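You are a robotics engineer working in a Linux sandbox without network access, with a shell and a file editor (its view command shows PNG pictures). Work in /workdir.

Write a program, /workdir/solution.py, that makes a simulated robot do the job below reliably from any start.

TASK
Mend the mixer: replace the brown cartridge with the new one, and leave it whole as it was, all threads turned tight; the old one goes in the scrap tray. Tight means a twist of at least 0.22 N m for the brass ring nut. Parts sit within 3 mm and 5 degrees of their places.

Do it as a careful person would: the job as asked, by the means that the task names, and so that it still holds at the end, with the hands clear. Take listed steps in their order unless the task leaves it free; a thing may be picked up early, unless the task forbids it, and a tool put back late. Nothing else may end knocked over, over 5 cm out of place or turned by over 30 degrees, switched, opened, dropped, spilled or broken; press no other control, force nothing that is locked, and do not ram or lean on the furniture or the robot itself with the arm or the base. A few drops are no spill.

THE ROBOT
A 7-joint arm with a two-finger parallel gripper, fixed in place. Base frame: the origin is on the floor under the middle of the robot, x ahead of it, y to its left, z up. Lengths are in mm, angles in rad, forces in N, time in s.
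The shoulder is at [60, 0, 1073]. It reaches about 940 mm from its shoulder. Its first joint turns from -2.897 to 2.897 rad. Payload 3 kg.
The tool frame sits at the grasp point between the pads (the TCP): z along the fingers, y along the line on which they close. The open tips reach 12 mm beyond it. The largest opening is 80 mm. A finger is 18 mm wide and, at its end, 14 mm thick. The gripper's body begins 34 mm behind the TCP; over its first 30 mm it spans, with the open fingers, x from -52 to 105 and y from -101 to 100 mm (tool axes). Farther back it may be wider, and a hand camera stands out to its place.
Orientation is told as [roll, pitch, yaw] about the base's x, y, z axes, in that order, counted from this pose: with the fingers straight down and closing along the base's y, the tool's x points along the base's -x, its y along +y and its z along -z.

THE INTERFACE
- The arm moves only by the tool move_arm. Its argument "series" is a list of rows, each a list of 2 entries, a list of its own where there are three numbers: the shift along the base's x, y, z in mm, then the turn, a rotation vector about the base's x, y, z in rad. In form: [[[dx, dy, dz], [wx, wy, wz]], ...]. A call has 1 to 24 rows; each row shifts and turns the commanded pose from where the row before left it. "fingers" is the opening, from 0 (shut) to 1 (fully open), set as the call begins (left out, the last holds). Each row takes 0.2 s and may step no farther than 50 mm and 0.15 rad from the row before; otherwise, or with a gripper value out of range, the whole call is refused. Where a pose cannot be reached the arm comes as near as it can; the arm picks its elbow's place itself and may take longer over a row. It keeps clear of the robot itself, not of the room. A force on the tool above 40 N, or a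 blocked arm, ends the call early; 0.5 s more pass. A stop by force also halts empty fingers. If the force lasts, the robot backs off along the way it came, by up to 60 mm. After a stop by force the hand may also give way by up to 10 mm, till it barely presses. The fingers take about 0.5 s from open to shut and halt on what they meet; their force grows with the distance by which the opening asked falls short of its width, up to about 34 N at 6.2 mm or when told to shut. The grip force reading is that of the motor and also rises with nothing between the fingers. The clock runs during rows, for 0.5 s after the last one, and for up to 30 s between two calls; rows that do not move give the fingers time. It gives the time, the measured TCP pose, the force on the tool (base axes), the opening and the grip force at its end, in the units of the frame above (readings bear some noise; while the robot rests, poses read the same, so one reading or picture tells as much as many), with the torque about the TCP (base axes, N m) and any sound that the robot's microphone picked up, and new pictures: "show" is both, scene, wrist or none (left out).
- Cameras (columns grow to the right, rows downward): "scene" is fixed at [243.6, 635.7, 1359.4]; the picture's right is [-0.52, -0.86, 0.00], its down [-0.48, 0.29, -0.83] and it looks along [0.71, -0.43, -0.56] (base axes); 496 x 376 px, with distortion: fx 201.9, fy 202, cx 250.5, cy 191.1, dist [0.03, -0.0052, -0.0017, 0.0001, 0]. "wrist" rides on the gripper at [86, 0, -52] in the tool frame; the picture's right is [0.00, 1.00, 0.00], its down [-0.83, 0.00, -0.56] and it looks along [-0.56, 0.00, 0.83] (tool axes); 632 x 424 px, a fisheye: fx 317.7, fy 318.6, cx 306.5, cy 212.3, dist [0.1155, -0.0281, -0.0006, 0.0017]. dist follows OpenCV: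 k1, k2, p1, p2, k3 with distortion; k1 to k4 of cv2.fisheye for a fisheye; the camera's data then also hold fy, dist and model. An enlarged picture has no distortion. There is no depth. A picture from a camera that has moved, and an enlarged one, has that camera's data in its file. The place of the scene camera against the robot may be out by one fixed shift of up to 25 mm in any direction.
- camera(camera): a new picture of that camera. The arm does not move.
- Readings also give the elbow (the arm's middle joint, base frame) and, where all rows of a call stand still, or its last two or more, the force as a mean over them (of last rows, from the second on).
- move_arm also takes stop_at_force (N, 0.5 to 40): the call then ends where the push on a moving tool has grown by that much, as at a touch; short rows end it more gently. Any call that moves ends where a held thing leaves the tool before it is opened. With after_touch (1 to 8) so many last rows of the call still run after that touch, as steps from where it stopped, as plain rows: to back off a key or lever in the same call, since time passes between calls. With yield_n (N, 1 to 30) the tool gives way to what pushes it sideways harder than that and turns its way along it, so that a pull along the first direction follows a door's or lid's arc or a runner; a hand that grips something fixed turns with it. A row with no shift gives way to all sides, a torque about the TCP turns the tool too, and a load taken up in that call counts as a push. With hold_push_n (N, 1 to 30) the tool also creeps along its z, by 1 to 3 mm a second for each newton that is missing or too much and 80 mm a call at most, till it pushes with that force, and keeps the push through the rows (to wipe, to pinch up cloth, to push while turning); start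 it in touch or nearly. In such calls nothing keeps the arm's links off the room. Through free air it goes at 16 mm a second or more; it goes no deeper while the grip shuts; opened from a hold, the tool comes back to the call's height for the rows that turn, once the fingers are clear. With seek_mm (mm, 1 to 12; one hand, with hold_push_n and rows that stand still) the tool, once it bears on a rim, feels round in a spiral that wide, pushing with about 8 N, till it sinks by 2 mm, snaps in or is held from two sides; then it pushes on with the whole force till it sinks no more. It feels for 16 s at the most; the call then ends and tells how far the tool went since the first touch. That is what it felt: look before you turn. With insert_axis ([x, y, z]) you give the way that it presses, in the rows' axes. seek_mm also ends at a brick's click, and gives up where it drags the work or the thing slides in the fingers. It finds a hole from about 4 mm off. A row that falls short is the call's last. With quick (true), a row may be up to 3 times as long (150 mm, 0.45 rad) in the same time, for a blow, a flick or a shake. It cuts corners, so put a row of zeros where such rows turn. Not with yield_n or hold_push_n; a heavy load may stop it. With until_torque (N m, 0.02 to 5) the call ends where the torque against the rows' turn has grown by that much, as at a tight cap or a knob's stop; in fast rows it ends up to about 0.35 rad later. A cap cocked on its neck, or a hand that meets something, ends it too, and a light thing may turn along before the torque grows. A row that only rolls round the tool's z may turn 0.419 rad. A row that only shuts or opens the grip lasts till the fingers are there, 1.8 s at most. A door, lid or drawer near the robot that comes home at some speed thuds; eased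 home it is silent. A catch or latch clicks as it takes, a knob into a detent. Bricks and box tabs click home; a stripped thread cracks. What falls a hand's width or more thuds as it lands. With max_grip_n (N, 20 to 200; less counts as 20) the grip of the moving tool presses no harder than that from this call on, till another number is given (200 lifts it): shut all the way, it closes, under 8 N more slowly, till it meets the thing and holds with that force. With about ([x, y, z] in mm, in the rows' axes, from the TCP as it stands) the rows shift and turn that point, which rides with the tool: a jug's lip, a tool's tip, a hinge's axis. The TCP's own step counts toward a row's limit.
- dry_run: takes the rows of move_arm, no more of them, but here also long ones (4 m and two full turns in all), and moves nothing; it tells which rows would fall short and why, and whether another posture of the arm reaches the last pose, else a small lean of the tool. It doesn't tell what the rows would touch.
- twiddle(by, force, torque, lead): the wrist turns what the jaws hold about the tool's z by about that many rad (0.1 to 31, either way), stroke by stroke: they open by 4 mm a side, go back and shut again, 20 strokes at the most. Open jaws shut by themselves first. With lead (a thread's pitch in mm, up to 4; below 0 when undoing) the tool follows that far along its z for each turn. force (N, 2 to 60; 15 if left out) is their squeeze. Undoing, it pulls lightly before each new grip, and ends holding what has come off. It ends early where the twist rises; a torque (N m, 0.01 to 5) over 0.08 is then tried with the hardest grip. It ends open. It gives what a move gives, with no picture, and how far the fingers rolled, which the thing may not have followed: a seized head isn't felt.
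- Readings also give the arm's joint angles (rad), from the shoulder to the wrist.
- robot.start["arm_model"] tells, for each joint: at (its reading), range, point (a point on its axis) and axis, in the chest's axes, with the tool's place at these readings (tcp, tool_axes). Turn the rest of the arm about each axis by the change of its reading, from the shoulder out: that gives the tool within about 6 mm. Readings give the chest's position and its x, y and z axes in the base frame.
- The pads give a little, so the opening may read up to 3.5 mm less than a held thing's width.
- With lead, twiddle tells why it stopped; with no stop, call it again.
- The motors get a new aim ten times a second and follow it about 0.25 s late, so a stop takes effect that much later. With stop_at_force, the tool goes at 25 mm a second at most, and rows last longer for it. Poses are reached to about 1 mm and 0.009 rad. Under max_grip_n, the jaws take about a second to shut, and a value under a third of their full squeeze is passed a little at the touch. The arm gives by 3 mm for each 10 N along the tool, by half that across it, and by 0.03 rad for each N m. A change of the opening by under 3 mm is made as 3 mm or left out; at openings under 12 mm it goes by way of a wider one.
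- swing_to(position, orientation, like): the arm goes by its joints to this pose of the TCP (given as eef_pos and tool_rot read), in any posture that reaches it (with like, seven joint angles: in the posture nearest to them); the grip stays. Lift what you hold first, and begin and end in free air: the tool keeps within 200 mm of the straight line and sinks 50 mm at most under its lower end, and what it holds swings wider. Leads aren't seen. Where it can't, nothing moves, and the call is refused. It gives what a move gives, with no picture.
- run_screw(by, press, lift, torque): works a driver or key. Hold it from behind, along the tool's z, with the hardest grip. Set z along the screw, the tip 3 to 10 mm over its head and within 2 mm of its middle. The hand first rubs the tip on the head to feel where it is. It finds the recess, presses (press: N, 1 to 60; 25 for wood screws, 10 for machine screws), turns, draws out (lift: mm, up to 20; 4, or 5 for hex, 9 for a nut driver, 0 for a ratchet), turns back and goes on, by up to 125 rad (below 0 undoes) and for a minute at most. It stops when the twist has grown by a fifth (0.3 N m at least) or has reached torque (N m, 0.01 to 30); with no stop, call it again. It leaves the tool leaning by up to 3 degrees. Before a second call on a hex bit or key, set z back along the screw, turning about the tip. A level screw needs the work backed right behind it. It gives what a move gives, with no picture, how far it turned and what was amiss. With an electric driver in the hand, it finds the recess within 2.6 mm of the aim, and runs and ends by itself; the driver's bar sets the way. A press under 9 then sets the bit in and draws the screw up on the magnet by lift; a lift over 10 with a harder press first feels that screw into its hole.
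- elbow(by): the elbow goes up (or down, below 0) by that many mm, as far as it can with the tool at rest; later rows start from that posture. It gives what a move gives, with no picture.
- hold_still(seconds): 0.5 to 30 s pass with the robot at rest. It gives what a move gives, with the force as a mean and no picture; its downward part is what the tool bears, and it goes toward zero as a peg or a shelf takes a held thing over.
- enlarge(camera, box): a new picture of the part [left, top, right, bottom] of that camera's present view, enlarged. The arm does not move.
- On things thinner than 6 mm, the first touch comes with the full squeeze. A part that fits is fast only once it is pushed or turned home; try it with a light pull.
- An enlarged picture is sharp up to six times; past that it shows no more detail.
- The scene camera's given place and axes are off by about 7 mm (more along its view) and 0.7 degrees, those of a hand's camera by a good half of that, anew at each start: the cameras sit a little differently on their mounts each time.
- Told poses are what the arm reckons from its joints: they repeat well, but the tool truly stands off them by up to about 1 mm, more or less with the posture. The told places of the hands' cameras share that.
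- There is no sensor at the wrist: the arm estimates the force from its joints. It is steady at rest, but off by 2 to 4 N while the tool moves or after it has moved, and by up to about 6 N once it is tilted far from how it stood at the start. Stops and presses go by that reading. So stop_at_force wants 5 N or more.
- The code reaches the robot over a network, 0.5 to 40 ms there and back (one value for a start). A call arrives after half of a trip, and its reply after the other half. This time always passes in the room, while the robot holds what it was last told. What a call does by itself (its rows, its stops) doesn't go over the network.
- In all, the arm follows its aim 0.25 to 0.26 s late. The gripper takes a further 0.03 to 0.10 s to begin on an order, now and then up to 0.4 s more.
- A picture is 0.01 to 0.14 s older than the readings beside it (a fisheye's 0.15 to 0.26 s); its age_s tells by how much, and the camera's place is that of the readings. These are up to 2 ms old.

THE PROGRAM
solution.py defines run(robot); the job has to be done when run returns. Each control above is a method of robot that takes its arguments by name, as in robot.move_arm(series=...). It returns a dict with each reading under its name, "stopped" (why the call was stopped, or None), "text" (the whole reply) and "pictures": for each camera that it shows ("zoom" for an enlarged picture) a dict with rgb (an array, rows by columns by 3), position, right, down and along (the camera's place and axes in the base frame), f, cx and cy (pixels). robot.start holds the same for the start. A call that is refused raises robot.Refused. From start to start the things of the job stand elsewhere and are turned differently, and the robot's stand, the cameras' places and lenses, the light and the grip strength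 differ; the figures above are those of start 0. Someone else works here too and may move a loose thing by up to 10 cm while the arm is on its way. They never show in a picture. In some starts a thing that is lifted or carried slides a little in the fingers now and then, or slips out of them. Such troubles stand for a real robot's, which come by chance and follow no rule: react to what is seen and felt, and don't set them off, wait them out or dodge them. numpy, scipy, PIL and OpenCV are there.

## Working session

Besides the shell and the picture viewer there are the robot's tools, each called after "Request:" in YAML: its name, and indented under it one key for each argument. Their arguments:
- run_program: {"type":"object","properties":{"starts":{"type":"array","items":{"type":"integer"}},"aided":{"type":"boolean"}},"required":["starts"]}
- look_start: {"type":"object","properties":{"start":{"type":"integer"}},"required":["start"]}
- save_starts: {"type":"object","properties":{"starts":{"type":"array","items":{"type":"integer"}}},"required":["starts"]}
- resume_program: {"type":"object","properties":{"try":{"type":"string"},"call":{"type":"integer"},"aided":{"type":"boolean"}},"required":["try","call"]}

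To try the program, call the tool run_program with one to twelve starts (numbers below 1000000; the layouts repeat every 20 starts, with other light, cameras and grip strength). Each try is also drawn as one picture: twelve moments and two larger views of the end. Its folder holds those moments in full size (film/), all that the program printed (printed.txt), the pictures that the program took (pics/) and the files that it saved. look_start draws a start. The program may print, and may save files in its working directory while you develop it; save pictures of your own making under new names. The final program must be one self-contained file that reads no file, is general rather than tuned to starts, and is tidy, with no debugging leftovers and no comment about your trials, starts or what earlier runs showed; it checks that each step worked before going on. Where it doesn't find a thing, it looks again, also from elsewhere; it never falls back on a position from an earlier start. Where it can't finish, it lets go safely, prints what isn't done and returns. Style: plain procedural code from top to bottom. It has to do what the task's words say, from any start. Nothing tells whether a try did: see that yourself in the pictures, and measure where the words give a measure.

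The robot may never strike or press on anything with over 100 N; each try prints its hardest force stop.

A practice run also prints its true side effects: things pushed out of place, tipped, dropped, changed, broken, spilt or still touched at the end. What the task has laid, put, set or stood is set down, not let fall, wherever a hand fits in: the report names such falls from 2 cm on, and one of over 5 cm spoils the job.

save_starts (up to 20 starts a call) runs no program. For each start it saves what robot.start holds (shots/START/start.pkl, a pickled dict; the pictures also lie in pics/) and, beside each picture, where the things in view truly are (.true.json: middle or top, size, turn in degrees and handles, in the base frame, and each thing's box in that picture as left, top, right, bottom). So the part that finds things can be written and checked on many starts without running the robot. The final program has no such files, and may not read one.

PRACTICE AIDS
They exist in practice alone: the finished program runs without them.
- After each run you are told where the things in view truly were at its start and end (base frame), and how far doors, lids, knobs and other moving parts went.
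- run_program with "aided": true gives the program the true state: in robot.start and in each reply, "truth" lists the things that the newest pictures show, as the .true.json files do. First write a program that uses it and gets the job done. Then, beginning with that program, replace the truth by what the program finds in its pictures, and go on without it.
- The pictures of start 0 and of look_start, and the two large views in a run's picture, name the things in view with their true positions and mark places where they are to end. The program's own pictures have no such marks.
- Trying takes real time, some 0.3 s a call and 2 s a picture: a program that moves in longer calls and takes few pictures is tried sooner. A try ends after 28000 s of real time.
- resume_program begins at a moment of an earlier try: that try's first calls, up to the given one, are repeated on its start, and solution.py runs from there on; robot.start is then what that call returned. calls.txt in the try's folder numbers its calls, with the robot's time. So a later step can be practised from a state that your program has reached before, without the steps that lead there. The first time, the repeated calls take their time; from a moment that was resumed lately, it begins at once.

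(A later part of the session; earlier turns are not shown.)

```bash
cd /workdir && ls && ls src dev && cat dev/build.sh && cat src/10_head.py src/20_arm.py src/25_camera.py
```

```text
dev
pics
runs
shots
solution.py
src
start0
dev:
ba.py
ba0.py
base.py
build.sh
ed.py
keep
key.py
lib.py
meas.py
mont.py
ov.py
refit.py
rz.py
slips.py
t1.py
t2.py
tune.py
tv.py
wrap.py
x_probe.py

src:
10_head.py
20_arm.py
25_camera.py
30_fit.py
40_survey.py
50_locate.py
60_work.py
#!/bin/bash
cd /workdir; cat src/*.py > solution.py
[ "$1" = final ] || cat dev/wrap.py >> solution.py
[ -n "$2" ] && cat $2 >> solution.py
python -c "import solution" && wc -l solution.py; rm -rf __pycache__
"""Mend the mixer: take it apart, swap the cartridge, and put it together again.

Lengths are in mm and angles in rad. A pose is a 4 x 4 matrix. A part's frame lies in the
middle of its underside with z up and x towards the back of the mixer, so the cartridge's key
points along +x and the lever's handle along -x. The hand's frame lies at the TCP; with the
fingers down its z points up, and the camera looks along its x, the heading.
"""
from types import SimpleNamespace

import cv2
import numpy as np
from scipy import ndimage
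from scipy.optimize import least_squares, minimize
from scipy.spatial import KDTree
from scipy.spatial.transform import Rotation

# profile: the turned outline as (radius, height); rims: its corners that show as edges;
# lobes: number and relative depth of the flutes; bars, boxes, dots: what is not round;
# seat: the underside above the bench when fitted; slack: how far above that it comes to rest
# unpressed; grip: the TCP above the underside; width: the opening that holds it;
# symmetry: how often in a turn it is the same again, 0 if it is round.
CARTRIDGE = dict(
    profile=[(0, 0), (17.2, 0.6), (17.2, 5.6), (17.6, 5.6), (17.5, 30.4), (17.0, 31.4), (12.5, 31.4), (12.5, 46.0),
             (11.55, 47.1), (0, 47.1)],
    rims=[1, 3, 4, 5, 7, 8], boxes=[((-5, -5, 47), (5, 5, 69)), ((17.0, -2.5, 2), (20.5, 2.5, 20))],
    seat=58, slack=16, grip=60, width=9.9, symmetry=1)
PARTS = {
    "lever": dict(
        profile=[(0, 0), (20.2, 0), (20.5, 20.0), (20.4, 24.0), (12.0, 26.3), (0, 27.0)], rims=[1, 3],
        bars=[((-24, 10, 23.2), (-73, 10, 29.0)), ((-24, -10, 23.2), (-73, -10, 29.0)),
              ((-76.5, -8, 30.0), (-76.5, 8, 30.0))], dots=[(0, 5, 27.2), (0, -5, 27.2)],
        colour="chrome", seat=108, slack=4, grip=20, width=40.5, symmetry=1),
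    "dome": dict(
        profile=[(24.5, 0.4), (26.3, 0.4), (26.55, 20.3), (20.4, 31.85), (17.8, 31.85), (24.5, 18.0)], rims=[1, 2, 3, 4],
        colour="chrome", seat=74, slack=4, grip=19, width=51.3, symmetry=0),
    "ring": dict(
        profile=[(13.3, 0.5), (16.6, 0.5), (16.6, 10.1), (13.3, 10.6)], rims=[1, 2, 3],
        lobes=(16, 0.025), colour="red", seat=92, slack=2, grip=14, width=32.7, symmetry=16),
    "nut": dict(
        profile=[(20.8, 0.7), (23.8, 0.7), (24.0, 16.0), (23.5, 16.7), (12.95, 16.7), (12.95, 13.5), (20.8, 13.5)], rims=[1, 2, 3, 4],
        colour="brass", seat=76, slack=7, grip=17.5, width=47.3, symmetry=0),
    "old cartridge": dict(CARTRIDGE, colour="brown"),
    "new cartridge": dict(CARTRIDGE, colour="blue"),
}
COVERS = ["lever", "dome", "ring", "nut"]
# The red and the blue dot on the lever and the four screws of the plate, in the mixer's frame.
LANDMARKS = np.array([(0, 5, 135.2), (0, -5, 135.2), (34, 50, 6), (34, -50, 6), (-34, 50, 6), (-34, -50, 6)])
# Plate, body and spout as boxes in the mixer's frame.
MIXER_BOXES = [((-45, -60, 0), (45, 60, 7)), ((-25, -25, 0), (25, 25, 84)), ((-108, -14, 25), (0, 14, 57))]
TRAY_HEIGHT, TRAY_FLOOR = 26, 4
THREAD_PITCH = 1.5
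TIGHT = 0.5          # N m, with a margin over the 0.22 asked for
STROKE = 1.2         # the hand turns the nut from this far to one side to as far to the other
TRAVEL = 165         # height of the TCP above the bench at which hand and load clear everything
CELL = 4             # of the bench's map
TRIES = 5


# ---------------------------------------------------------------- geometry

def pose(position, yaw=0.0, pitch=0.0, roll=0.0):
    result = np.eye(4)
    result[:3, :3] = Rotation.from_euler("xyz", [roll, pitch, yaw]).as_matrix()
    result[:3, 3] = position
    return result


def raised(frame, height):
    return pose([0, 0, height]) @ frame


def yaw_of(frame):
    return np.arctan2(frame[1, 0], frame[0, 0])


def wrap(angle, period=2 * np.pi):
    return (angle + period / 2) % period - period / 2


def transform(frame, points):
    return np.asarray(points, float) @ frame[:3, :3].T + frame[:3, 3]


def relative(frame, other):
    return np.linalg.inv(frame) @ other


def span(reach, step):
    return np.arange(-reach, reach + step / 2, step)


# ---------------------------------------------------------------- moving the arm

def hand_pose(reading):
    return pose(reading["eef_pos"], *reading["tool_rot"][::-1])


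def reach_to(job, frame):
    """Level distance and bearing of a pose from the shoulder."""
    x, y = frame[:2, 3] - job.shoulder[:2]
    return np.hypot(x, y), np.arctan2(y, x)


def wrist_turn(job, hand):
    """The heading against the arm's bearing, counted so that the last joint's stop lies at both ends."""
    return wrap(yaw_of(hand) - reach_to(job, hand)[1] - 0.78) + 0.78


def move(job, target, step=45.0, turn=0.13, still=0, **options):
    """Take the hand straight to a pose, by steps and turns of that size; tell whether it got there."""
    ends = []
    for hand in (job.aim, target):
        roll, pitch, _ = Rotation.from_matrix(hand[:3, :3]).as_euler("xyz")
        ends.append(np.r_[hand[:3, 3], reach_to(job, hand)[1] + wrist_turn(job, hand), pitch, roll])
    change = ends[1] - ends[0]
    count = int(np.ceil(max(np.linalg.norm(change[:3]) / step, np.linalg.norm(change[3:]) / turn) - 1e-6))
    path = [pose(point[:3], *point[3:]) for point in np.linspace(*ends, count + 1)]
    rows = [[(b[:3, 3] - a[:3, 3]).tolist(), Rotation.from_matrix(b[:3, :3] @ a[:3, :3].T).as_rotvec().tolist()]
            for a, b in zip(path, path[1:])]
    rows += [[[0, 0, 0], [0, 0, 0]]] * max(still, 1 - count)
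    for first in range(0, len(rows), 24):
        job.reading = job.robot.move_arm(series=rows[first:first + 24], **options)
        job.heard += job.reading["text"].partition("heard:")[2].split("\n")[0]
        if job.reading["stopped"]:
            job.aim = hand_pose(job.reading)
            if "left the tool" in job.reading["stopped"]:
                job.slipped_at = job.aim
            return False
    job.aim = target
    return True


def settle(job, target, **options):
    """Move through free air, come to rest, and go on from where the hand truly stands."""
    arrived = move(job, target, still=2, **options)
    job.aim = hand_pose(job.reading)
    return arrived and np.linalg.norm(job.aim[:3, 3] - target[:3, 3]) < 5


def open_to(job, opening):
    move(job, job.aim, still=2, fingers=opening / 80)


def holds(job, name):
    return abs(job.reading["opening"] - PARTS[name]["width"]) < 2.5 and job.reading["gripper_force"] > 10


def rise(job, **options):
    """Go straight up to the travelling height."""
    height = job.mixer[2, 3] + TRAVEL - job.aim[2, 3]
    return height < 5 or move(job, raised(job.aim, height), step=20, **options)


def travel(job, hand, height=TRAVEL, **options):
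    """Go over the top of everything to stand above a pose of the hand."""
    rise(job)
    return settle(job, raised(hand, job.mixer[2, 3] + height - hand[2, 3]), step=35, **options)


# ---------------------------------------------------------------- pictures

def camera_pose(picture):
    frame = np.eye(4)
    frame[:3] = np.transpose([picture["right"], picture["down"], picture["along"], picture["position"]])
    return frame


def fisheye_bend(picture, angle):
    return angle * np.polyval([*picture["dist"][::-1], 1], angle ** 2)


def project(picture, points):
    """Pixels of base-frame points in a picture, and their depth along its view."""
    frame = picture["frame"]
    local = (np.asarray(points, float) - frame[:3, 3]) @ frame[:3, :3]
    depth = local[..., 2]
    if picture.get("model") == "fisheye":
        across = np.hypot(local[..., 0], local[..., 1]) + 1e-9
        flat = local[..., :2] * (fisheye_bend(picture, np.minimum(np.arctan2(across, depth), 1.5)) / across)[..., None]
    else:
        flat = local[..., :2] / np.maximum(depth, 1)[..., None]
    return flat * [picture["f"], picture.get("fy", picture["f"])] + [picture["cx"], picture["cy"]], depth


def ray(picture, pixel):
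    """The base-frame direction in which a pixel looks."""
    flat = (pixel - [picture["cx"], picture["cy"]]) / [picture["f"], picture.get("fy", picture["f"])]
    if picture.get("model") == "fisheye":
        angles, bent = np.linspace(0, 1.5, 500), np.linalg.norm(flat) + 1e-9
        flat *= np.tan(np.interp(bent, fisheye_bend(picture, angles), angles)) / bent
    return picture["frame"][:3, :3] @ np.r_[flat, 1] / np.linalg.norm(np.r_[flat, 1])


def point_at_level(picture, pixel, level):
    eye, direction = picture["frame"][:3, 3], ray(picture, pixel)
    return eye + direction * (level - eye[2]) / direction[2]


def look(job, point=None, radius=None):
    """A picture of the hand camera: its whole view, or enlarged to that radius about a point."""
    if point is None:
        picture = job.robot.camera(camera="wrist")["pictures"]["wrist"]
    else:
        view = dict(job.lens, frame=hand_pose(job.reading) @ job.camera_in_hand @ job.mount)
        size = np.array(view["rgb"].shape[1::-1])
        half = int(np.clip(radius * view["f"] / np.linalg.norm(point - view["frame"][:3, 3]), 20, size.min() / 2))
        middle = np.clip(project(view, point)[0], half, size - half).astype(int)
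        picture = job.robot.enlarge(camera="wrist", box=np.r_[middle - half, middle + half].tolist())["pictures"]["zoom"]
    return dict(picture, frame=camera_pose(picture) @ job.mount, hand=hand_pose(job.reading))


def sample(image, pixels):
    """The image's values at an array of pixels with two leading axes; 0 outside it."""
    return cv2.remap(image, pixels.astype(np.float32), None, cv2.INTER_LINEAR)


def colour_mask(job, picture, colour):
    """1 where the picture has that colour, else 0."""
    image = cv2.GaussianBlur(picture["rgb"].astype(np.float32), (0, 0), 1.0) * job.white_balance
    r, g, b = np.moveaxis(image / (image.sum(2, keepdims=True) + 30), 2, 0)
    return {"blue": b - r > 0.075,
            "red": r - g > 0.16,
            "green": g - np.maximum(r, b) > 0.07,
            "brass": (g - b > 0.11) & (r > g - 0.01) & (r - g < 0.16),
            "brown": (r - b > 0.04) & (r > g) & (r - g < 0.16) & (g - b < 0.16),
            "chrome": (abs(r - b) < 0.13) & (abs(r - g) < 0.08)}[colour].astype(np.uint8)


def blobs(mask, least):
    """The (column, row) pairs of each patch of a mask that has at least so many."""
    labels = ndimage.label(mask)[0]
    found = [np.argwhere(labels[rows, columns] == label)[:, ::-1] + [columns.start, rows.start]
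             for label, (rows, columns) in enumerate(ndimage.find_objects(labels), 1)]
    return [patch for patch in found if len(patch) >= least]
```

```bash
cd /workdir && cat src/30_fit.py src/40_survey.py
```

```text
# ---------------------------------------------------------------- fitting a part's edges to a picture

def box_bars(low, high):
    """The twelve edges of a box."""
    corners = np.array([[(low, high)[index >> axis & 1][axis] for axis in range(3)] for index in range(8)], float)
    return [(corners[index], corners[index | bit]) for index in range(8) for bit in (1, 2, 4) if not index & bit]


def straight_edges(part):
    return part.get("bars", []) + [bar for box in part.get("boxes", []) for bar in box_bars(*box)]


def middle_of(part):
    return np.array([0, 0, max(height for _, height in part["profile"]) / 2])


def is_hidden(part, points, eye):
    """Which points of a part the part itself hides from the eye (both in its frame)."""
    solid = np.zeros((600, 300), np.uint8)
    cv2.fillPoly(solid, [np.round(np.array(part["profile"]) * 10 + [0, 20]).astype(np.int32)], 1)
    solid = cv2.erode(solid, np.ones((3, 3), np.uint8))
    sight = eye - points
    sight /= np.linalg.norm(sight, axis=1)[:, None]
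    path = points[:, None] + sight[:, None] * np.r_[0.3, 0.6, np.arange(1, 70)][:, None]
    count, depth = part.get("lobes", (0, 0))
    radius = np.hypot(path[..., 0], path[..., 1])
    radius /= 1 - depth * np.cos(count * np.arctan2(path[..., 1], path[..., 0]))
    inside = sample(solid, np.stack([radius * 10, path[..., 2] * 10 + 20], -1)) > 0
    for low, high in part.get("boxes", []):
        inside |= np.all((path > low) & (path < high), axis=-1)
    return inside.any(axis=1)


def visible_edges(part, eye):
    """Points on the edges that the eye sees of a part, and a point a step along from each."""
    count, depth = part.get("lobes", (0, 0))
    curves, bars = [], straight_edges(part)
    for radius, height in np.array(part["profile"])[part["rims"]]:
        angles = np.linspace(0, 2 * np.pi, int(radius * 6), endpoint=False) + [[0], [0.01]]
        radii = radius * (1 - depth * np.cos(count * angles))
        curves.append(np.stack([radii * np.cos(angles), radii * np.sin(angles), 0 * angles + height], -1))
    for middle in part.get("dots", []):
        angles = np.linspace(0, 2 * np.pi, 50, endpoint=False) + [[0], [0.01]]
        curves.append(middle + 2.5 * np.stack([np.cos(angles), np.sin(angles), 0 * angles], -1))
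    for (r0, z0), (r1, z1) in zip(part["profile"], part["profile"][1:]):
        if z1 - z0 > 3 and abs(r1 - r0) < 1 and np.hypot(*eye[:2]) > r0 + 5 and not count:
            for angle in np.arctan2(eye[1], eye[0]) + np.array([-1, 1]) * np.arccos(r0 / np.hypot(*eye[:2])):
                c, s = np.cos(angle), np.sin(angle)
                bars.append(((r0 * c, r0 * s, z0 + 1), (r1 * c, r1 * s, z1 - 1)))
    for start, end in np.array(bars, float).reshape(-1, 2, 3):
        steps = np.linspace(0.08, 0.92, int(np.linalg.norm(end - start))) + [[0], [0.01]]
        curves.append(start + steps[..., None] * (end - start))
    edges = np.concatenate(curves, axis=1)
    return edges[:, ~is_hidden(part, edges[0], eye)]


def edge_lines(picture):
    """The picture's edges as thin lines; each pixel holds twice its edge's angle as a vector."""
    image = cv2.GaussianBlur(np.sqrt(picture["rgb"].astype(np.float32)), (0, 0), 1.2)
    dx, dy = cv2.Sobel(image, -1, 1, 0), cv2.Sobel(image, -1, 0, 1)
    xx, xy, yy = (dx * dx).sum(2), (dx * dy).sum(2), (dy * dy).sum(2)
    angle = 0.5 * np.arctan2(2 * xy, xx - yy)
    strength = np.sqrt(np.hypot(xx - yy, 2 * xy))
    strength /= np.median(strength) + 0.05
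    scaled = np.minimum(strength, 300) * 100
    thin = cv2.Canny((scaled * np.cos(angle)).astype(np.int16), (scaled * np.sin(angle)).astype(np.int16),
                     200, 350, L2gradient=True) > 0
    weight = thin * strength / (strength + 3)
    return np.stack([weight * np.cos(2 * angle), weight * np.sin(2 * angle)], -1).astype(np.float32)


def blurred_lines(picture, lines, place, blur):
    """The lines widened by so many mm at the distance of a place."""
    sigma = max(blur * picture["f"] / project(picture, place[:3, 3])[1], 1.0)
    return cv2.GaussianBlur(lines, (0, 0), sigma) * sigma * 2.5


def edge_match(picture, field, edges, poses):
    """For each pose, how well the edges fall on like-directed lines of the picture (0 to 1)."""
    pixels = project(picture, edges[:, None] @ poses[:, :3, :3].transpose(0, 2, 1) + poses[:, None, :3, 3])[0]
    du, dv = np.moveaxis(pixels[1] - pixels[0], -1, 0)
    found = sample(field, pixels[0])
    agreement = (found[..., 0] * (dv * dv - du * du) - found[..., 1] * 2 * du * dv) / (du * du + dv * dv + 1e-12)
    return np.clip(agreement, -0.2, 1.1).mean(axis=1)


def grid(x=(0,), y=(0,), z=(0,), roll=(0,), pitch=(0,), yaw=(0,)):
    return np.stack(np.meshgrid(x, y, z, roll, pitch, yaw), -1).reshape(-1, 6).astype(float)


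def fit_part(picture, part, guess, search, spread):
    """The pose near the guess at which the part's edges match the picture best, and the match.

    A change of pose is a shift along the guess's x, y, z and a turn about them. `search` lists
    the changes to begin from; `spread` tells how freely each of the six may vary, 0 for not.
    """
    spread = np.array(spread, float)
    free = spread > 0
    unit = np.array([1, 1, 1, 0.04, 0.04, 0.04])
    lines = edge_lines(picture)

    def poses_for(changes):
        moves = np.tile(np.eye(4), (len(changes), 1, 1))
        moves[:, :3, :3] = Rotation.from_euler("XYZ", changes[:, 3:]).as_matrix()
        moves[:, :3, 3] = changes[:, :3]
        return guess @ pose(middle_of(part)) @ moves @ pose(-middle_of(part))

    def edges_for(change):
        return visible_edges(part, relative(poses_for(change[None])[0], picture["frame"])[:3, 3])

    def climb(change, field, blur):
        edges = edges_for(change)

        def loss(x):
            changes = np.tile(change, (1 + 2 * len(x), 1))
            changes[:, free] += (x + np.vstack([0 * x, np.eye(len(x)), -np.eye(len(x))]) / 5) * unit[free] * blur
            value = (0.1 * np.log1p((changes[:, free] / spread[free]) ** 2).sum(1)
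                     - 10 * edge_match(picture, field, edges, poses_for(changes)))
            return value[0], (value[1:1 + len(x)] - value[1 + len(x):]) * 2.5

        best = minimize(loss, np.zeros(free.sum()), jac=True, method="BFGS", options=dict(maxiter=25, gtol=0.01))
        moved = change.copy()
        moved[free] += best.x * unit[free] * blur
        return best.fun, moved

    field, matches = blurred_lines(picture, lines, guess, 0.8), np.zeros(len(search))
    for yaw in np.unique(search[:, 5]):
        edges, indices = edges_for(np.r_[0, 0, 0, 0, 0, yaw])[:, ::3], np.flatnonzero(search[:, 5] == yaw)
        for batch in np.array_split(indices, len(indices) // 1000 + 1):
            matches[batch] = edge_match(picture, field, edges, poses_for(search[batch]))
    starts = []
    for change in search[np.argsort(-matches)[:400]]:
        if len(starts) < 8 and all(np.linalg.norm((change - other) / unit) > 2.2 for other in starts):
            starts.append(change)
    for blur, keep in ((0.5, 5), (0.25, 3), (0.13, 1)):
        field = blurred_lines(picture, lines, guess, blur)
        climbed = sorted((climb(change, field, blur) for change in starts), key=lambda result: result[0])
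        starts = [change for _, change in climbed[:keep]]
    best = poses_for(np.array(starts))
    return best[0], edge_match(picture, blurred_lines(picture, lines, guess, 0.25), edges_for(starts[0]), best)[0]


def colour_share(job, picture, part, place):
    """How much of the part's outer surface, put at that place, shows the part's colour."""
    outline = np.array([corner for corner in part["profile"] if corner[0] > 0])
    rings = (outline[1:] + outline[:-1]) / 2
    angles = np.linspace(0, 2 * np.pi, 40, endpoint=False)
    points = np.array([(radius * np.cos(a), radius * np.sin(a), height) for radius, height in rings for a in angles])
    seen = points[~is_hidden(part, points, relative(place, picture["frame"])[:3, 3])]
    return sample(colour_mask(job, picture, part["colour"]), project(picture, transform(place, seen))[0][None]).mean()


# ---------------------------------------------------------------- finding the mixer

def white_balance(picture):
    """Gains that make the picture's darkest fifth, which is bench and finger pads, a plain grey."""
    pixels = cv2.blur(picture["rgb"].astype(np.float32), (3, 3)).reshape(-1, 3)
    grey = np.median(pixels[pixels.sum(1) <= np.percentile(pixels.sum(1), 20)], axis=0)
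    return grey.mean() / grey


def blue_points(job, picture):
    """A point about an arm's length away in the direction of each blue patch, the largest patch first."""
    mask = cv2.morphologyEx(colour_mask(job, picture, "blue"), cv2.MORPH_CLOSE, np.ones((35, 35), np.uint8))
    patches = sorted(blobs(mask, 150), key=len, reverse=True)
    return [picture["frame"][:3, 3] + 480 * ray(picture, patch.mean(0)) for patch in patches]


def mixers_from_dots(job, picture):
    """Rough poses of the mixer: one for each red dot with a blue one beside it, as far off as their spacing says."""
    eye = picture["frame"][:3, 3]
    reds, blues = ([patch for patch in blobs(colour_mask(job, picture, colour), 12) if len(patch) < 900]
                   for colour in ("red", "blue"))
    for red in reds:
        for blue in blues:
            left, right = (point_at_level(picture, patch.mean(0), eye[2] - 1) - eye for patch in (red, blue))
            drop = 2 * LANDMARKS[0, 1] / (np.linalg.norm(left - right) + 1e-9)
            if 100 < drop < 500 and 0.3 < len(red) / len(blue) < 3.3:
                yield pose(eye + drop * (left + right) / 2 - [0, 0, LANDMARKS[0, 2]],
                           np.arctan2(right[0] - left[0], left[1] - right[1]))


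def landmark_sightings(job, picture, mixer, tolerance):
    """The dots and screws that the picture shows about where they are expected: (picture, point, pixel)."""
    blue = colour_mask(job, picture, "blue")
    screws = blobs(ndimage.binary_fill_holes(blue) > blue, 15)
    patches = [blobs(colour_mask(job, picture, "red"), 15), blobs(blue, 15)] + [screws] * 4
    sightings = []
    for point, pixel, depth, found in zip(LANDMARKS, *project(picture, transform(mixer, LANDMARKS)), patches):
        scale = depth / picture["f"]
        middles = [patch.mean(0) for patch in found if 3.5 < np.ptp(patch, axis=0).max() * scale < 11
                   and len(patch) > 0.6 * np.prod(np.ptp(patch, axis=0) + 1)]
        sightings += [(picture, point, middle) for middle in middles if np.linalg.norm(middle - pixel) * scale < tolerance]
    return sightings


def adjust(sightings, mixer):
    """The mixer's pose and the camera's seat on its mount that explain the sightings, and the miss in mm."""
    def misses(x):
        place, mount, result = mixer @ pose(x[:3], x[3]), pose(x[4:7], *x[7:]), []
        for picture, point, pixel in sightings:
            expected, depth = project(dict(picture, frame=camera_pose(picture) @ mount), transform(place, point))
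            result.append((expected - pixel) * depth / picture["f"])
        return np.r_[np.ravel(result), 0.2 * x[4:] / [5, 5, 10, 0.01, 0.01, 0.01]]

    x = least_squares(misses, np.zeros(10), x_scale="jac").x
    x = least_squares(misses, x, x_scale="jac", loss="cauchy", f_scale=0.4).x
    return mixer @ pose(x[:3], x[3]), pose(x[4:7], *x[7:]), np.median(abs(misses(x)[:-6]))


def measure_mixer(job, mixer, sightings):
    """Follow up a first sighting from several sides; if it holds, note the mixer's pose and the camera's seat."""
    mixer, mount, miss = adjust(sightings, mixer)
    overhead = pose([-60, 0, min(job.aim[2, 3] - mixer[2, 3], 330)])
    for view in (overhead, pose([0, 0, 210], roll=0.35), pose([0, 0, 185], -1.3), pose([0, 0, 185], pitch=0.35),
                 pose([-40, 0, 185], pitch=-0.3), pose([0, 0, 185], roll=-0.35), pose([0, 0, 185], 1.3), pose([0, 0, 175])):
        if miss > 0.8 or not 300 < reach_to(job, mixer)[0] < 850:
            return False
        settle(job, mixer @ view)
        picture = look(job, transform(mixer, [0, 0, 75]), 90)
        seen = landmark_sightings(job, dict(picture, frame=camera_pose(picture) @ mount), mixer, 15)
        if view is overhead and len(seen) < 4:
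            return False
        sightings += seen
        mixer, mount, miss = adjust(sightings, mixer)
    job.mixer, job.mount = mixer, mount
    return True


def find_mixer(job):
    """Look round from shoulder height until the mixer is found and measured."""
    job.white_balance = white_balance(job.lens)
    hints = [reach_to(job, pose(point))[1] for point in blue_points(job, job.lens)[:1]]
    for bearing in hints + [0.0, 0.5, 1.0, 1.5, 0.75, 0.25, -0.25, -0.75, -1.5, -1.0, -0.5]:
        station = pose(job.shoulder, bearing) @ pose([380, 0, -15])
        settle(job, station, fingers=1.0)
        for point in blue_points(job, look(job))[:3]:
            settle(job, station)
            picture = look(job, point + [0, 0, 70], 150)
            for mixer in mixers_from_dots(job, picture):
                sightings = landmark_sightings(job, picture, mixer, 25)
                if len(sightings) >= 4 and measure_mixer(job, mixer, sightings):
                    return
    raise RuntimeError("the mixer was not found")


# ---------------------------------------------------------------- the bench and what stands on it

def map_points(job, height):
    """The base-frame points of the map's cells, at a height above the bench."""
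    x, y = np.meshgrid(span(400, CELL), span(640, CELL))
    return transform(job.mixer, np.stack([x, y, 0 * x + height], -1))


def from_above(job, picture, image, height):
    """An image of that picture laid on the map as if all in it were at one height; 0 where the hand hides it."""
    points = map_points(job, height)
    pixels, depth = project(picture, points)
    eye, local = relative(picture["hand"], picture["frame"])[:3, 3], transform(np.linalg.inv(picture["hand"]), points)
    sight = local - eye
    _, y, z = np.moveaxis(eye + sight * ((-10 - eye[0]) / np.maximum(sight[..., 0], 1e-3))[..., None], -1, 0)
    hidden = (depth < 1) | (z > 25) | (z > -28) & (abs(y) < 110) & (abs(y) > job.reading["opening"] / 2 - 8)
    return sample(image, np.where(hidden[..., None], -9, pixels))


def lookout(job, point, height, side=0):
    """Look at a point on the bench from in front of it and a height above, or from farther to one side."""
    back = 0.45 * height - 30
    hand = pose(point, yaw_of(job.mixer)) @ pose([-back, side, 0])
    distance, bearing = reach_to(job, hand)
    hand[:2, 3] -= max(distance - 690, 0) * np.array([np.cos(bearing), np.sin(bearing)])
    travel(job, hand, height)
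    return look(job)


def map_bench(job):
    """Find the bare bench, the tray and what else stands about, from three sides of the mixer."""
    pictures = [lookout(job, transform(job.mixer, [-60, 0, 0]), 300, side) for side in (220, 0, -220)]
    views = np.array([from_above(job, picture, cv2.blur(picture["rgb"].astype(np.float32), (3, 3)), 0)
                      for picture in pictures])
    x, y, _ = np.moveaxis(transform(np.linalg.inv(job.mixer), map_points(job, 0)), -1, 0)
    beside_plate = (abs(x) < 60) & (abs(y) > 70) & (abs(y) < 130)
    bare = np.zeros(x.shape, bool)
    for view in views:
        grey = np.median(view[beside_plate & view.any(2)], axis=0)
        shade = view / grey
        brightness = shade.mean(2)
        bare |= (brightness > 0.3) & (brightness < 1.7) & (np.ptp(shade, axis=2) < 0.17 * brightness + 0.02)
    bench = max(blobs(ndimage.binary_opening(bare, iterations=2), 1), key=len)
    job.bare, job.table = np.zeros(x.shape, np.uint8), np.zeros(x.shape, np.uint8)
    job.bare[bench[:, 1], bench[:, 0]] = 1
    cv2.fillConvexPoly(job.table, cv2.convexHull(bench.astype(np.int32)), 1)
    trays = [tray for tray in (tray_in(job, picture) for picture in pictures[::-1]) if tray]
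    job.tray = trays[0] if trays else find_tray(job)
    guesses = [guess for picture in pictures for guess in part_candidates(job, picture, "new cartridge")]
    job.places["new cartridge"] = guesses[0] if guesses else None
    locate(job, "new cartridge")
    strange = ndimage.binary_opening(job.table > job.bare, iterations=3)
    points = map_points(job, 0)[strange > ndimage.binary_erosion(strange)]
    points = points[distances(points[:, :2], obstacles(job)[:, :2]) > 35]
    job.strangers = np.vstack([points + [0, 0, height] for height in (10, 60, 110)])


def tray_in(job, picture):
    """The tray's pose and half its length and width, if the picture shows the whole of it."""
    green = colour_mask(job, picture, "green")
    footprint = from_above(job, picture, green, 0) & from_above(job, picture, green, TRAY_HEIGHT) & job.table
    for patch in blobs(ndimage.binary_closing(footprint, iterations=2), 300):
        middle, size, degrees = cv2.minAreaRect(map_points(job, 0)[patch[:, 1], patch[:, 0], :2].astype(np.float32))
        if 95 < min(size) < 125 and 115 < max(size) < 145:
            return pose([*middle, job.mixer[2, 3]], np.radians(degrees)), np.array(size) / 2 + 2
    return None


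def find_tray(job):
    """Look for the tray where it last stood, then all over the bench."""
    point = (job.tray[0] if job.tray else job.mixer)[:3, 3]
    for height, side in ((TRAVEL + 15, 0), (260, 0), (280, -150), (280, 150), (300, -350), (300, 350)):
        tray = tray_in(job, lookout(job, point, height, side))
        if tray:
            return tray
    raise RuntimeError("the scrap tray was not found")
```

```bash
cd /workdir && cat src/50_locate.py src/60_work.py
```

```text
# ---------------------------------------------------------------- finding the parts

def is_on_mixer(job, place):
    x, y, z = relative(job.mixer, place)[:3, 3]
    return np.hypot(x, y) < 15 and z > 30


def is_in_tray(job, place):
    tray, half = job.tray
    return np.all(abs(relative(tray, place)[:2, 3]) < half - 10)


def part_candidates(job, picture, name):
    """Places on the bench where the picture shows something like the part, the likeliest first."""
    part = PARTS[name]
    mask = colour_mask(job, picture, part["colour"])
    if part["colour"] == "chrome":
        grey = cv2.cvtColor(picture["rgb"], cv2.COLOR_RGB2GRAY)
        mask &= cv2.blur(grey, (3, 3)) > 1.3 * cv2.medianBlur(grey, 91)
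    height = middle_of(part)[2]
    mask = from_above(job, picture, mask, height) & ndimage.binary_erosion(job.table, iterations=3)
    points = map_points(job, 0)
    others = obstacles(job, but=name, with_tray=False)
    middles = [points[patch[:, 1], patch[:, 0]].mean(0) for patch in blobs(ndimage.binary_closing(mask), 10) if len(patch) < 350]
    last = (job.mixer if job.places.get(name) is None else job.places[name])[:3, 3]
    middles.sort(key=lambda middle: np.linalg.norm(middle - last) + 300 * (distances(middle[None, :2], others[:, :2])[0] < 18))
    return [pose(middle, yaw_of(job.mixer)) for middle in middles if reach_to(job, pose(middle))[0] < 900]


def inspect(job, name, guess, rough=False):
    """The part's pose if an enlarged picture shows it upright about the guess, else None."""
    part = PARTS[name]
    if is_on_mixer(job, guess):
        yaws = span(np.pi / 16, np.pi / 64) if name == "ring" else [0]
        guess, reach = job.homes[name], 15
        search, spread = grid(span(5, 1), span(5, 1), np.arange(-1, 24), yaw=yaws), [0.3, 0.3, 20, 0.01, 0.01, 0]
        if "cartridge" in name:
            part = dict(part, profile=[(0, 26), (17.5, 26)] + part["profile"][4:], rims=[2, 3, 5, 6])
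    else:
        yaws = {"ring": span(np.pi / 16, np.pi / 32), "lever": span(np.pi, 0.1) if rough else span(0.1, 0.05)}.get(name, [0])
        reach = (44 if name == "lever" else 25) if rough else 10
        step = 2 if rough and name == "lever" else 1
        floor = TRAY_FLOOR if is_in_tray(job, guess) else 0
        guess = pose([*guess[:2, 3], job.mixer[2, 3] + floor], yaw_of(guess))
        search, spread = grid(span(reach, step), span(reach, step), yaw=yaws), [50, 50, 0, 0, 0, 0]
    spread[5] = 10 if name in ("ring", "lever") else 0
    picture = look(job, transform(guess, middle_of(part)), reach + (65 if name == "lever" else 35))
    place, match = fit_part(picture, dict(part, boxes=[]), guess, search, spread)
    if match < 0.36 or place[2, 3] < guess[2, 3] - 3 or colour_share(job, picture, part, place) < 0.45:
        return None
    return place


def inspect_from_above(job, name, guess):
    travel(job, within_reach(job, pose(guess[:3, 3], yaw_of(job.mixer))), fingers=1.0)
    return inspect(job, name, guess)


def search_for(job, name):
    """Search the bench for a part, first round where it was last, then round the mixer."""
    last = job.mixer if job.places[name] is None else job.places[name]
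    for point, height, side in ((last, 260, 0), (job.mixer, 280, 160), (job.mixer, 280, -160),
                                (job.mixer, 300, 380), (job.mixer, 300, -380)):
        for guess in part_candidates(job, lookout(job, point[:3, 3], height, side), name)[:4]:
            rough = inspect(job, name, guess, rough=True)
            place = None if rough is None else inspect_from_above(job, name, rough)
            if place is not None:
                return place
            if rough is not None:
                break
    return None


def locate(job, name):
    """Look where the part was last, search for it if it is gone, and note where it is."""
    open_to(job, 80)
    if job.slipped_at is not None:
        below = pose([*job.slipped_at[:2, 3], job.mixer[2, 3]], yaw_of(job.slipped_at))
        job.places[name] = job.homes[name] if is_on_mixer(job, job.slipped_at) else below
        job.slipped_at = None
    place = None if job.places[name] is None else inspect_from_above(job, name, job.places[name])
    if place is None:
        place = search_for(job, name)
    if place is None and name != "new cartridge" or place is None and job.bore_is_free:
        place = inspect_from_above(job, name, job.homes[name])
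    if place is None:
        raise RuntimeError(f"the {name} was not found standing upright")
    job.places[name] = place
    return place


def find_key(job, place):
    """The standing cartridge's pose with its true yaw, from how key and stem show from three sides."""
    yaws = span(np.pi, 0.02)[:-1]
    scores = np.zeros(len(yaws))
    key_and_stem = dict(CARTRIDGE, rims=[])
    for side in (-1.2, 0, 1.2):
        travel(job, within_reach(job, pose(place[:3, 3], reach_to(job, place)[1] + side) @ pose([-30, 0, 0])))
        picture = look(job, transform(place, [0, 0, 30]), 42)
        place = fit_part(picture, dict(CARTRIDGE, boxes=[]), place, grid(span(2, 1), span(2, 1)), [5, 5, 0, 0, 0, 0])[0]
        field = blurred_lines(picture, edge_lines(picture), place, 0.4)
        for index, yaw in enumerate(yaws):
            turned = pose(place[:3, 3], yaw)
            edges = visible_edges(key_and_stem, relative(turned, picture["frame"])[:3, 3])
            scores[index] += (edge_match(picture, field, edges, turned[None])[0] - 0.15) * edges.shape[1]
    return pose(place[:3, 3], yaws[scores.argmax()])


def pose_in_hand(job, name, yaw):
    """How the held part, gripped at that yaw against the hand, sits in it now."""
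    part = PARTS[name]
    nominal = pose([0, 0, -part["grip"]])
    hand = hand_pose(job.reading)
    picture = look(job, transform(hand @ nominal, middle_of(part)), 50)
    yaws = yaw + {"ring": span(np.pi / 16, np.pi / 32), "lever": span(0.1, 0.05)}.get(name, np.zeros(1))
    search = grid(x=span(8, 1), z=span(8, 1), pitch=span(0.24, 0.06), yaw=yaws)
    spread = [3, 0.5, 3, 0.01, 0.04, 10 if name in ("ring", "lever") else 0]
    place, match = fit_part(picture, dict(part, boxes=[]), hand @ nominal, search, spread)
    return relative(hand, place) if match > 0.25 else nominal @ pose([0, 0, 0], yaw)


# ---------------------------------------------------------------- keeping clear

def distances(points, others):
    """For each point, how far the nearest of the others is."""
    return KDTree(others).query(points)[0]


def along_bars(bars):
    return np.vstack([np.linspace(start, end, int(np.linalg.norm(np.subtract(end, start)) / 8) + 2) for start, end in bars])


def surface_points(part):
    angles = np.linspace(0, 2 * np.pi, 16, endpoint=False)
    points = np.array([(radius * np.cos(a), radius * np.sin(a), height) for radius, height in part["profile"] for a in angles])
    return np.vstack([points, along_bars(straight_edges(part))]) if straight_edges(part) else points


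def obstacles(job, but=None, with_tray=True):
    """Points on everything known to stand on the bench, but for one part."""
    groups = [job.strangers, transform(job.mixer, along_bars([bar for box in MIXER_BOXES for bar in box_bars(*box)]))]
    groups += [transform(place, surface_points(PARTS[name])) for name, place in job.places.items()
               if name != but and place is not None]
    if with_tray:
        tray, half = job.tray
        groups.append(transform(tray, along_bars(box_bars([*-half, 0], [*half, TRAY_HEIGHT]))))
    return np.vstack(groups)


def opening_for(name):
    return min(PARTS[name]["width"] + 22, 80)


def clearance(hand, name, points):
    """How far the hand, opened for that part, stays from the points; below 0 it strikes one."""
    side = opening_for(name) / 2 + 16
    local = transform(np.linalg.inv(hand), points)
    gaps = np.array([np.maximum(low - local, local - high)
                     for low, high in (((-10, -side, -12), (10, side, 34)), ((-105, -101, 34), (52, 101, 300)))])
    return (np.linalg.norm(gaps.clip(0), axis=2) + gaps.max(axis=2).clip(None, 0)).min()


def within_reach(job, hand):
    """The pose drawn back towards the robot where it lies too far out."""
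    distance, bearing = reach_to(job, hand)
    return pose(-max(distance - 740, 0) * np.array([np.cos(bearing), np.sin(bearing), 0])) @ hand


def choose_grip(job, name, place):
    """The hand's pose for taking a part: clear of all else, within the wrist's range, and little turned."""
    if is_on_mixer(job, place):
        turns = [0]
    elif "cartridge" in name:
        turns = np.pi / 2 * np.array([0, -1, 1] if name == "new cartridge" else [0, -1, 1, 2])
    else:
        turns = span(0.7, 0.1) if name == "lever" else span(np.pi, np.pi / 16)
    others = obstacles(job, but=name)

    def merit(hand):
        turn = wrist_turn(job, hand)
        return (min(clearance(hand, name, others), 15) - 3 * abs(wrap(yaw_of(hand) - yaw_of(job.mixer)))
                - 1000 * (not -1.95 < turn < 3.5))

    return max((pose(place[:3, 3], yaw_of(place) + turn) @ pose([0, 0, PARTS[name]["grip"]]) for turn in turns), key=merit)


def choose_spot(job, name):
    """The nearest place on the bare bench with room for the part and for the hand."""
    part, others = PARTS[name], obstacles(job, but=name)
    room = ndimage.distance_transform_edt(np.pad(job.bare, 1))[1:-1, 1:-1] * CELL
    cells, nearest_other = KDTree(map_points(job, 0)[..., :2].reshape(-1, 2)), KDTree(others[:, :2])
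    offsets = sorted(((x, y, 0) for x in span(240, 20) for y in span(480, 20)), 
                     key=lambda offset: np.linalg.norm(offset) + 2 * max(offset[0], 0))
    for margin in (1.0, 0.6, 0.3):
        for offset in offsets:
            spot = job.mixer @ pose(offset)
            outline = transform(spot, surface_points(part))[::3, :2]
            if (330 < reach_to(job, spot)[0] < 700 + 80 * (1 - margin)
                    and room.flat[cells.query(outline)[1]].min() > 40 * margin
                    and nearest_other.query(outline)[0].min() > 50 * margin
                    and clearance(raised(spot, part["grip"]), name, others) > 18 * margin):
                return spot
    raise RuntimeError(f"there is no room on the bench for the {name}")


def choose_tray_spot(job, held):
    """The pose in the tray for the held cartridge: in its middle, or nearer and leaning if that is out of reach."""
    tray, half = job.tray
    others = obstacles(job, but="old cartridge")
    bearing = reach_to(job, tray)[1]
    towards = -np.array([np.cos(bearing), np.sin(bearing), 0])
    farthest = np.min((half - 30) / (abs(towards @ tray[:3, :2]) + 1e-6))
    for inwards, lean in ((0, 0), (1, 0), (1, 0.1), (1, 0.2), (1, 0.3), (1, 0.45)):
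        point = tray[:3, 3] + towards * farthest * inwards + [0, 0, TRAY_FLOOR + 17 * lean]
        hands = [pose(point, bearing, -lean) @ pose([0, 0, 0], turn) @ pose(-held[:3, 3]) for turn in (0, 0.5, -0.5, 1, -1)]
        hand = max(hands, key=lambda hand: min(clearance(hand, "old cartridge", others), 12))
        if reach_to(job, hand @ pose([0, 0, 210]))[0] < 775:
            break
    return hand @ held


# ---------------------------------------------------------------- handling the parts

def shut_on(job, name):
    move(job, job.aim, still=5, fingers=0.0, max_grip_n=100)
    return holds(job, name)


def grip(job, name, hand):
    """Bring the open fingers down round a part and shut them; tell whether they hold it."""
    travel(job, hand, fingers=opening_for(name) / 80)
    settle(job, raised(hand, 36), step=25)
    if not move(job, hand, step=5, still=1, stop_at_force=12):
        return False
    return shut_on(job, name)


def let_go(job, name):
    """Take the push off, open the fingers and rise."""
    if job.reading["force"][2] > 6:
        move(job, raised(job.aim, job.reading["force"][2] / 2.5), step=5)
    open_to(job, opening_for(name))
    rise(job)


def pick_up(job, name):
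    """Take the part from where it is and lift it; return its yaw against the hand, or None if that failed."""
    place = job.places[name]
    on_mixer = is_on_mixer(job, place)
    if name == "nut" and on_mixer:
        hand, taken = job.aim, unscrew_nut(job)
    else:
        if "cartridge" in name and not on_mixer:
            place = find_key(job, place)
        hand = choose_grip(job, name, place)
        taken = grip(job, name, hand)
    if taken and move(job, raised(job.aim, 28 if on_mixer else 12), step=3) and rise(job) and holds(job, name):
        yaw, symmetry = wrap(yaw_of(place) - yaw_of(hand)), PARTS[name]["symmetry"]
        return 0.0 if not symmetry else yaw if abs(yaw) < 1.7 else wrap(yaw, 2 * np.pi / symmetry)
    let_go(job, name)
    return None


def set_down(job, name, spot, held):
    """Lower the held part on to a spot until it touches, and let go; tell whether it did."""
    hand = spot @ np.linalg.inv(held)
    if holds(job, name) and settle(job, raised(hand, 16), step=25) and holds(job, name):
        job.places[name] = spot
        touched = not move(job, raised(hand, -12), step=2.5, stop_at_force=7)
        if not touched and holds(job, name):
            raise RuntimeError(f"there is nothing to stand the {name} on")
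        stands = holds(job, name) and abs(job.aim[2, 3] - hand[2, 3]) < 6
    else:
        stands = False
    let_go(job, name)
    return stands


def park(job, name, yaw):
    """Stand the held part on a free spot of the bench; tell whether that worked."""
    spot = choose_spot(job, name)
    if name != "lever":
        spot = spot @ pose([0, 0, 0], yaw)
    travel(job, spot @ pose([0, 0, 0], -yaw))
    return holds(job, name) and set_down(job, name, spot, pose_in_hand(job, name, yaw))


def regrip_nut(job, turn, rise_of_nut):
    """Open, swing the hand to that turn against the mixer, and grip the nut again."""
    hand = job.homes["nut"] @ pose([0, 0, PARTS["nut"]["grip"] + rise_of_nut], turn)
    open_to(job, opening_for("nut"))
    settle(job, hand)
    return shut_on(job, "nut")


def turn_nut(job, angle, speed, shift=0.0, **options):
    """Turn the held nut about the mixer's axis, following its thread and shifted along it."""
    screw = pose([0, 0, angle / (2 * np.pi) * THREAD_PITCH + shift], angle)
    return move(job, job.mixer @ screw @ relative(job.mixer, job.aim), turn=speed, **options)


def unscrew_nut(job):
    """Undo the nut stroke by stroke, under a light pull, until it comes away in the fingers."""
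    height = max(job.places["nut"][2, 3] - job.homes["nut"][2, 3], 0)
    if not grip(job, "nut", job.homes["nut"] @ pose([0, 0, PARTS["nut"]["grip"] + height], -STROKE)):
        return False
    for _ in range(16):
        move(job, raised(job.aim, 3.5), step=2)
        turn_nut(job, 2 * STROKE, 0.1)
        if not holds(job, "nut"):
            return False
        height = min(height + STROKE / np.pi * THREAD_PITCH, 4.5)
        if job.reading["force"][2] > -4 and move(job, raised(job.aim, 10), step=2, stop_at_force=10):
            return True
        if not regrip_nut(job, -STROKE, height):
            return False
    raise RuntimeError("the nut does not come off")


def tighten_nut(job):
    """Screw the nut that rests on the thread down until it is tight; tell whether it got so."""
    move(job, raised(job.aim, -2), step=2)
    turned = 0.0
    while turned < 12 * np.pi:
        before = wrap(yaw_of(job.aim) - yaw_of(job.mixer))
        if before < 0.3 - STROKE:
            if not regrip_nut(job, STROKE, max(3 - turned / (2 * np.pi) * THREAD_PITCH, 0)):
                return False
            move(job, raised(job.aim, -1.5), step=2)
            continue
        if not turn_nut(job, -STROKE - before, 0.1 if turned < 4 * np.pi else 0.05, until_torque=0.25):
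            for _ in range(8):
                if job.reading["torque"][2] > TIGHT:
                    return holds(job, "nut")
                turn_nut(job, -0.03, 0.03, still=1)
        turned += before - wrap(yaw_of(job.aim) - yaw_of(job.mixer))
    return False


def lower_into_place(job, name, yaw):
    """Lower the held part on to its seat, a little aside if it catches; return the hand's height for the seat, or None."""
    home = job.homes[name]
    for x, y in ((0, 0), (0, 0), (1, 0), (-1, 0), (0, 1), (0, -1), (2, 0), (-2, 0)):
        travel(job, home @ pose([0, 0, 0], -yaw))
        if not holds(job, name):
            return None
        job.places[name] = home
        hand = home @ np.linalg.inv(pose_in_hand(job, name, yaw)) @ pose([x, y, 0])
        if settle(job, raised(hand, 33), step=15) and settle(job, raised(hand, 30)):
            move(job, raised(hand, -5), step=2.5, stop_at_force=9)
        if not holds(job, name):
            return None
        if job.reading["eef_pos"][2] - hand[2, 3] < PARTS[name]["slack"]:
            return hand[2, 3]
    return None


def press_home(job, name, height):
    """Push the held part down until it snaps in or bears firmly; tell whether it reached its seat."""
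    for _ in range(20):
        if "snap" in job.heard or job.reading["force"][2] > 31:
            break
        move(job, raised(job.aim, -2), step=1)
    return holds(job, name) and ("snap" in job.heard or job.reading["eef_pos"][2] - height < 2)


def install(job, name, yaw):
    """Bring the held part to the mixer and make it fast there; tell whether it felt right."""
    job.heard = ""
    height = lower_into_place(job, name, yaw)
    if height is None:
        if rise(job) and holds(job, name):
            park(job, name, yaw)
        return False
    seated = tighten_nut(job) if name == "nut" else name == "ring" or press_home(job, name, height)
    let_go(job, name)
    return seated


# ---------------------------------------------------------------- the steps of the job

def survey(job, _):
    find_mixer(job)
    job.homes = {name: raised(job.mixer, part["seat"]) for name, part in PARTS.items()}
    job.places = {name: job.homes[name] for name in COVERS + ["old cartridge"]}
    map_bench(job)


def take_off(job, name):
    if name == "ring":
        job.homes[name] = job.homes[name] @ pose([0, 0, 0], yaw_of(relative(job.mixer, locate(job, name))))
        job.places[name] = job.homes[name]
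    for _ in range(TRIES):
        yaw = pick_up(job, name)
        if yaw is not None and park(job, name, yaw) or not is_on_mixer(job, locate(job, name)):
            return
    raise RuntimeError(f"the {name} does not come off")


def scrap(job, name):
    for _ in range(TRIES):
        yaw = pick_up(job, name)
        if yaw is not None:
            job.bore_is_free = True
            job.tray = find_tray(job)
            if holds(job, name):
                held = pose_in_hand(job, name, yaw)
                spot = choose_tray_spot(job, held)
                travel(job, spot @ np.linalg.inv(held))
                set_down(job, name, spot, held)
                job.tray = find_tray(job)
        if is_in_tray(job, locate(job, name)):
            return
    raise RuntimeError(f"the {name} is not in the tray")


def put_on(job, name):
    locate(job, name)
    for _ in range(TRIES):
        yaw = pick_up(job, name)
        felt_right = yaw is not None and install(job, name, yaw)
        offset = relative(job.homes[name], locate(job, name))[:3, 3]
        if felt_right and np.linalg.norm(offset) < 2.5:
            return
    raise RuntimeError(f"the {name} does not go home")


def give_up(job):
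    """Stand what is held on the bench if that can be done, and leave the hand open and clear."""
    held = [name for name in job.places if holds(job, name)]
    try:
        if held and rise(job, stop_at_force=15):
            park(job, held[0], 0.0)
    except (RuntimeError, job.robot.Refused):
        move(job, raised(job.aim, job.mixer[2, 3] + 14 - job.aim[2, 3]), step=5, stop_at_force=7)
    open_to(job, 80)
    if job.mixer is not None:
        rise(job)


def run(robot):
    start = robot.start
    lens = dict(start["pictures"]["wrist"], frame=camera_pose(start["pictures"]["wrist"]))
    job = SimpleNamespace(
        robot=robot, reading=start, aim=hand_pose(start), heard="", lens=lens, mount=np.eye(4),
        camera_in_hand=relative(hand_pose(start), lens["frame"]),
        shoulder=np.add(start["chest position"], start["arm_model"]["point"][0]),
        mixer=None, tray=None, slipped_at=None, places={}, strangers=np.empty((0, 3)), bore_is_free=False)
    steps = ([(survey, "bench")] + [(take_off, name) for name in COVERS] + [(scrap, "old cartridge")]
             + [(put_on, name) for name in ["new cartridge"] + COVERS[::-1]])
    for index, (step, name) in enumerate(steps):
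        try:
            step(job, name)
        except (RuntimeError, robot.Refused) as trouble:
            give_up(job)
            left = ", ".join(f"{step.__name__.replace('_', ' ')} the {name}" for step, name in steps[index:])
            print(f"Stopped because {trouble}. Not done: {left}.")
            return
    settle(job, raised(job.aim, 60))
    print("The mixer is mended and the old cartridge is in the scrap tray.")
```

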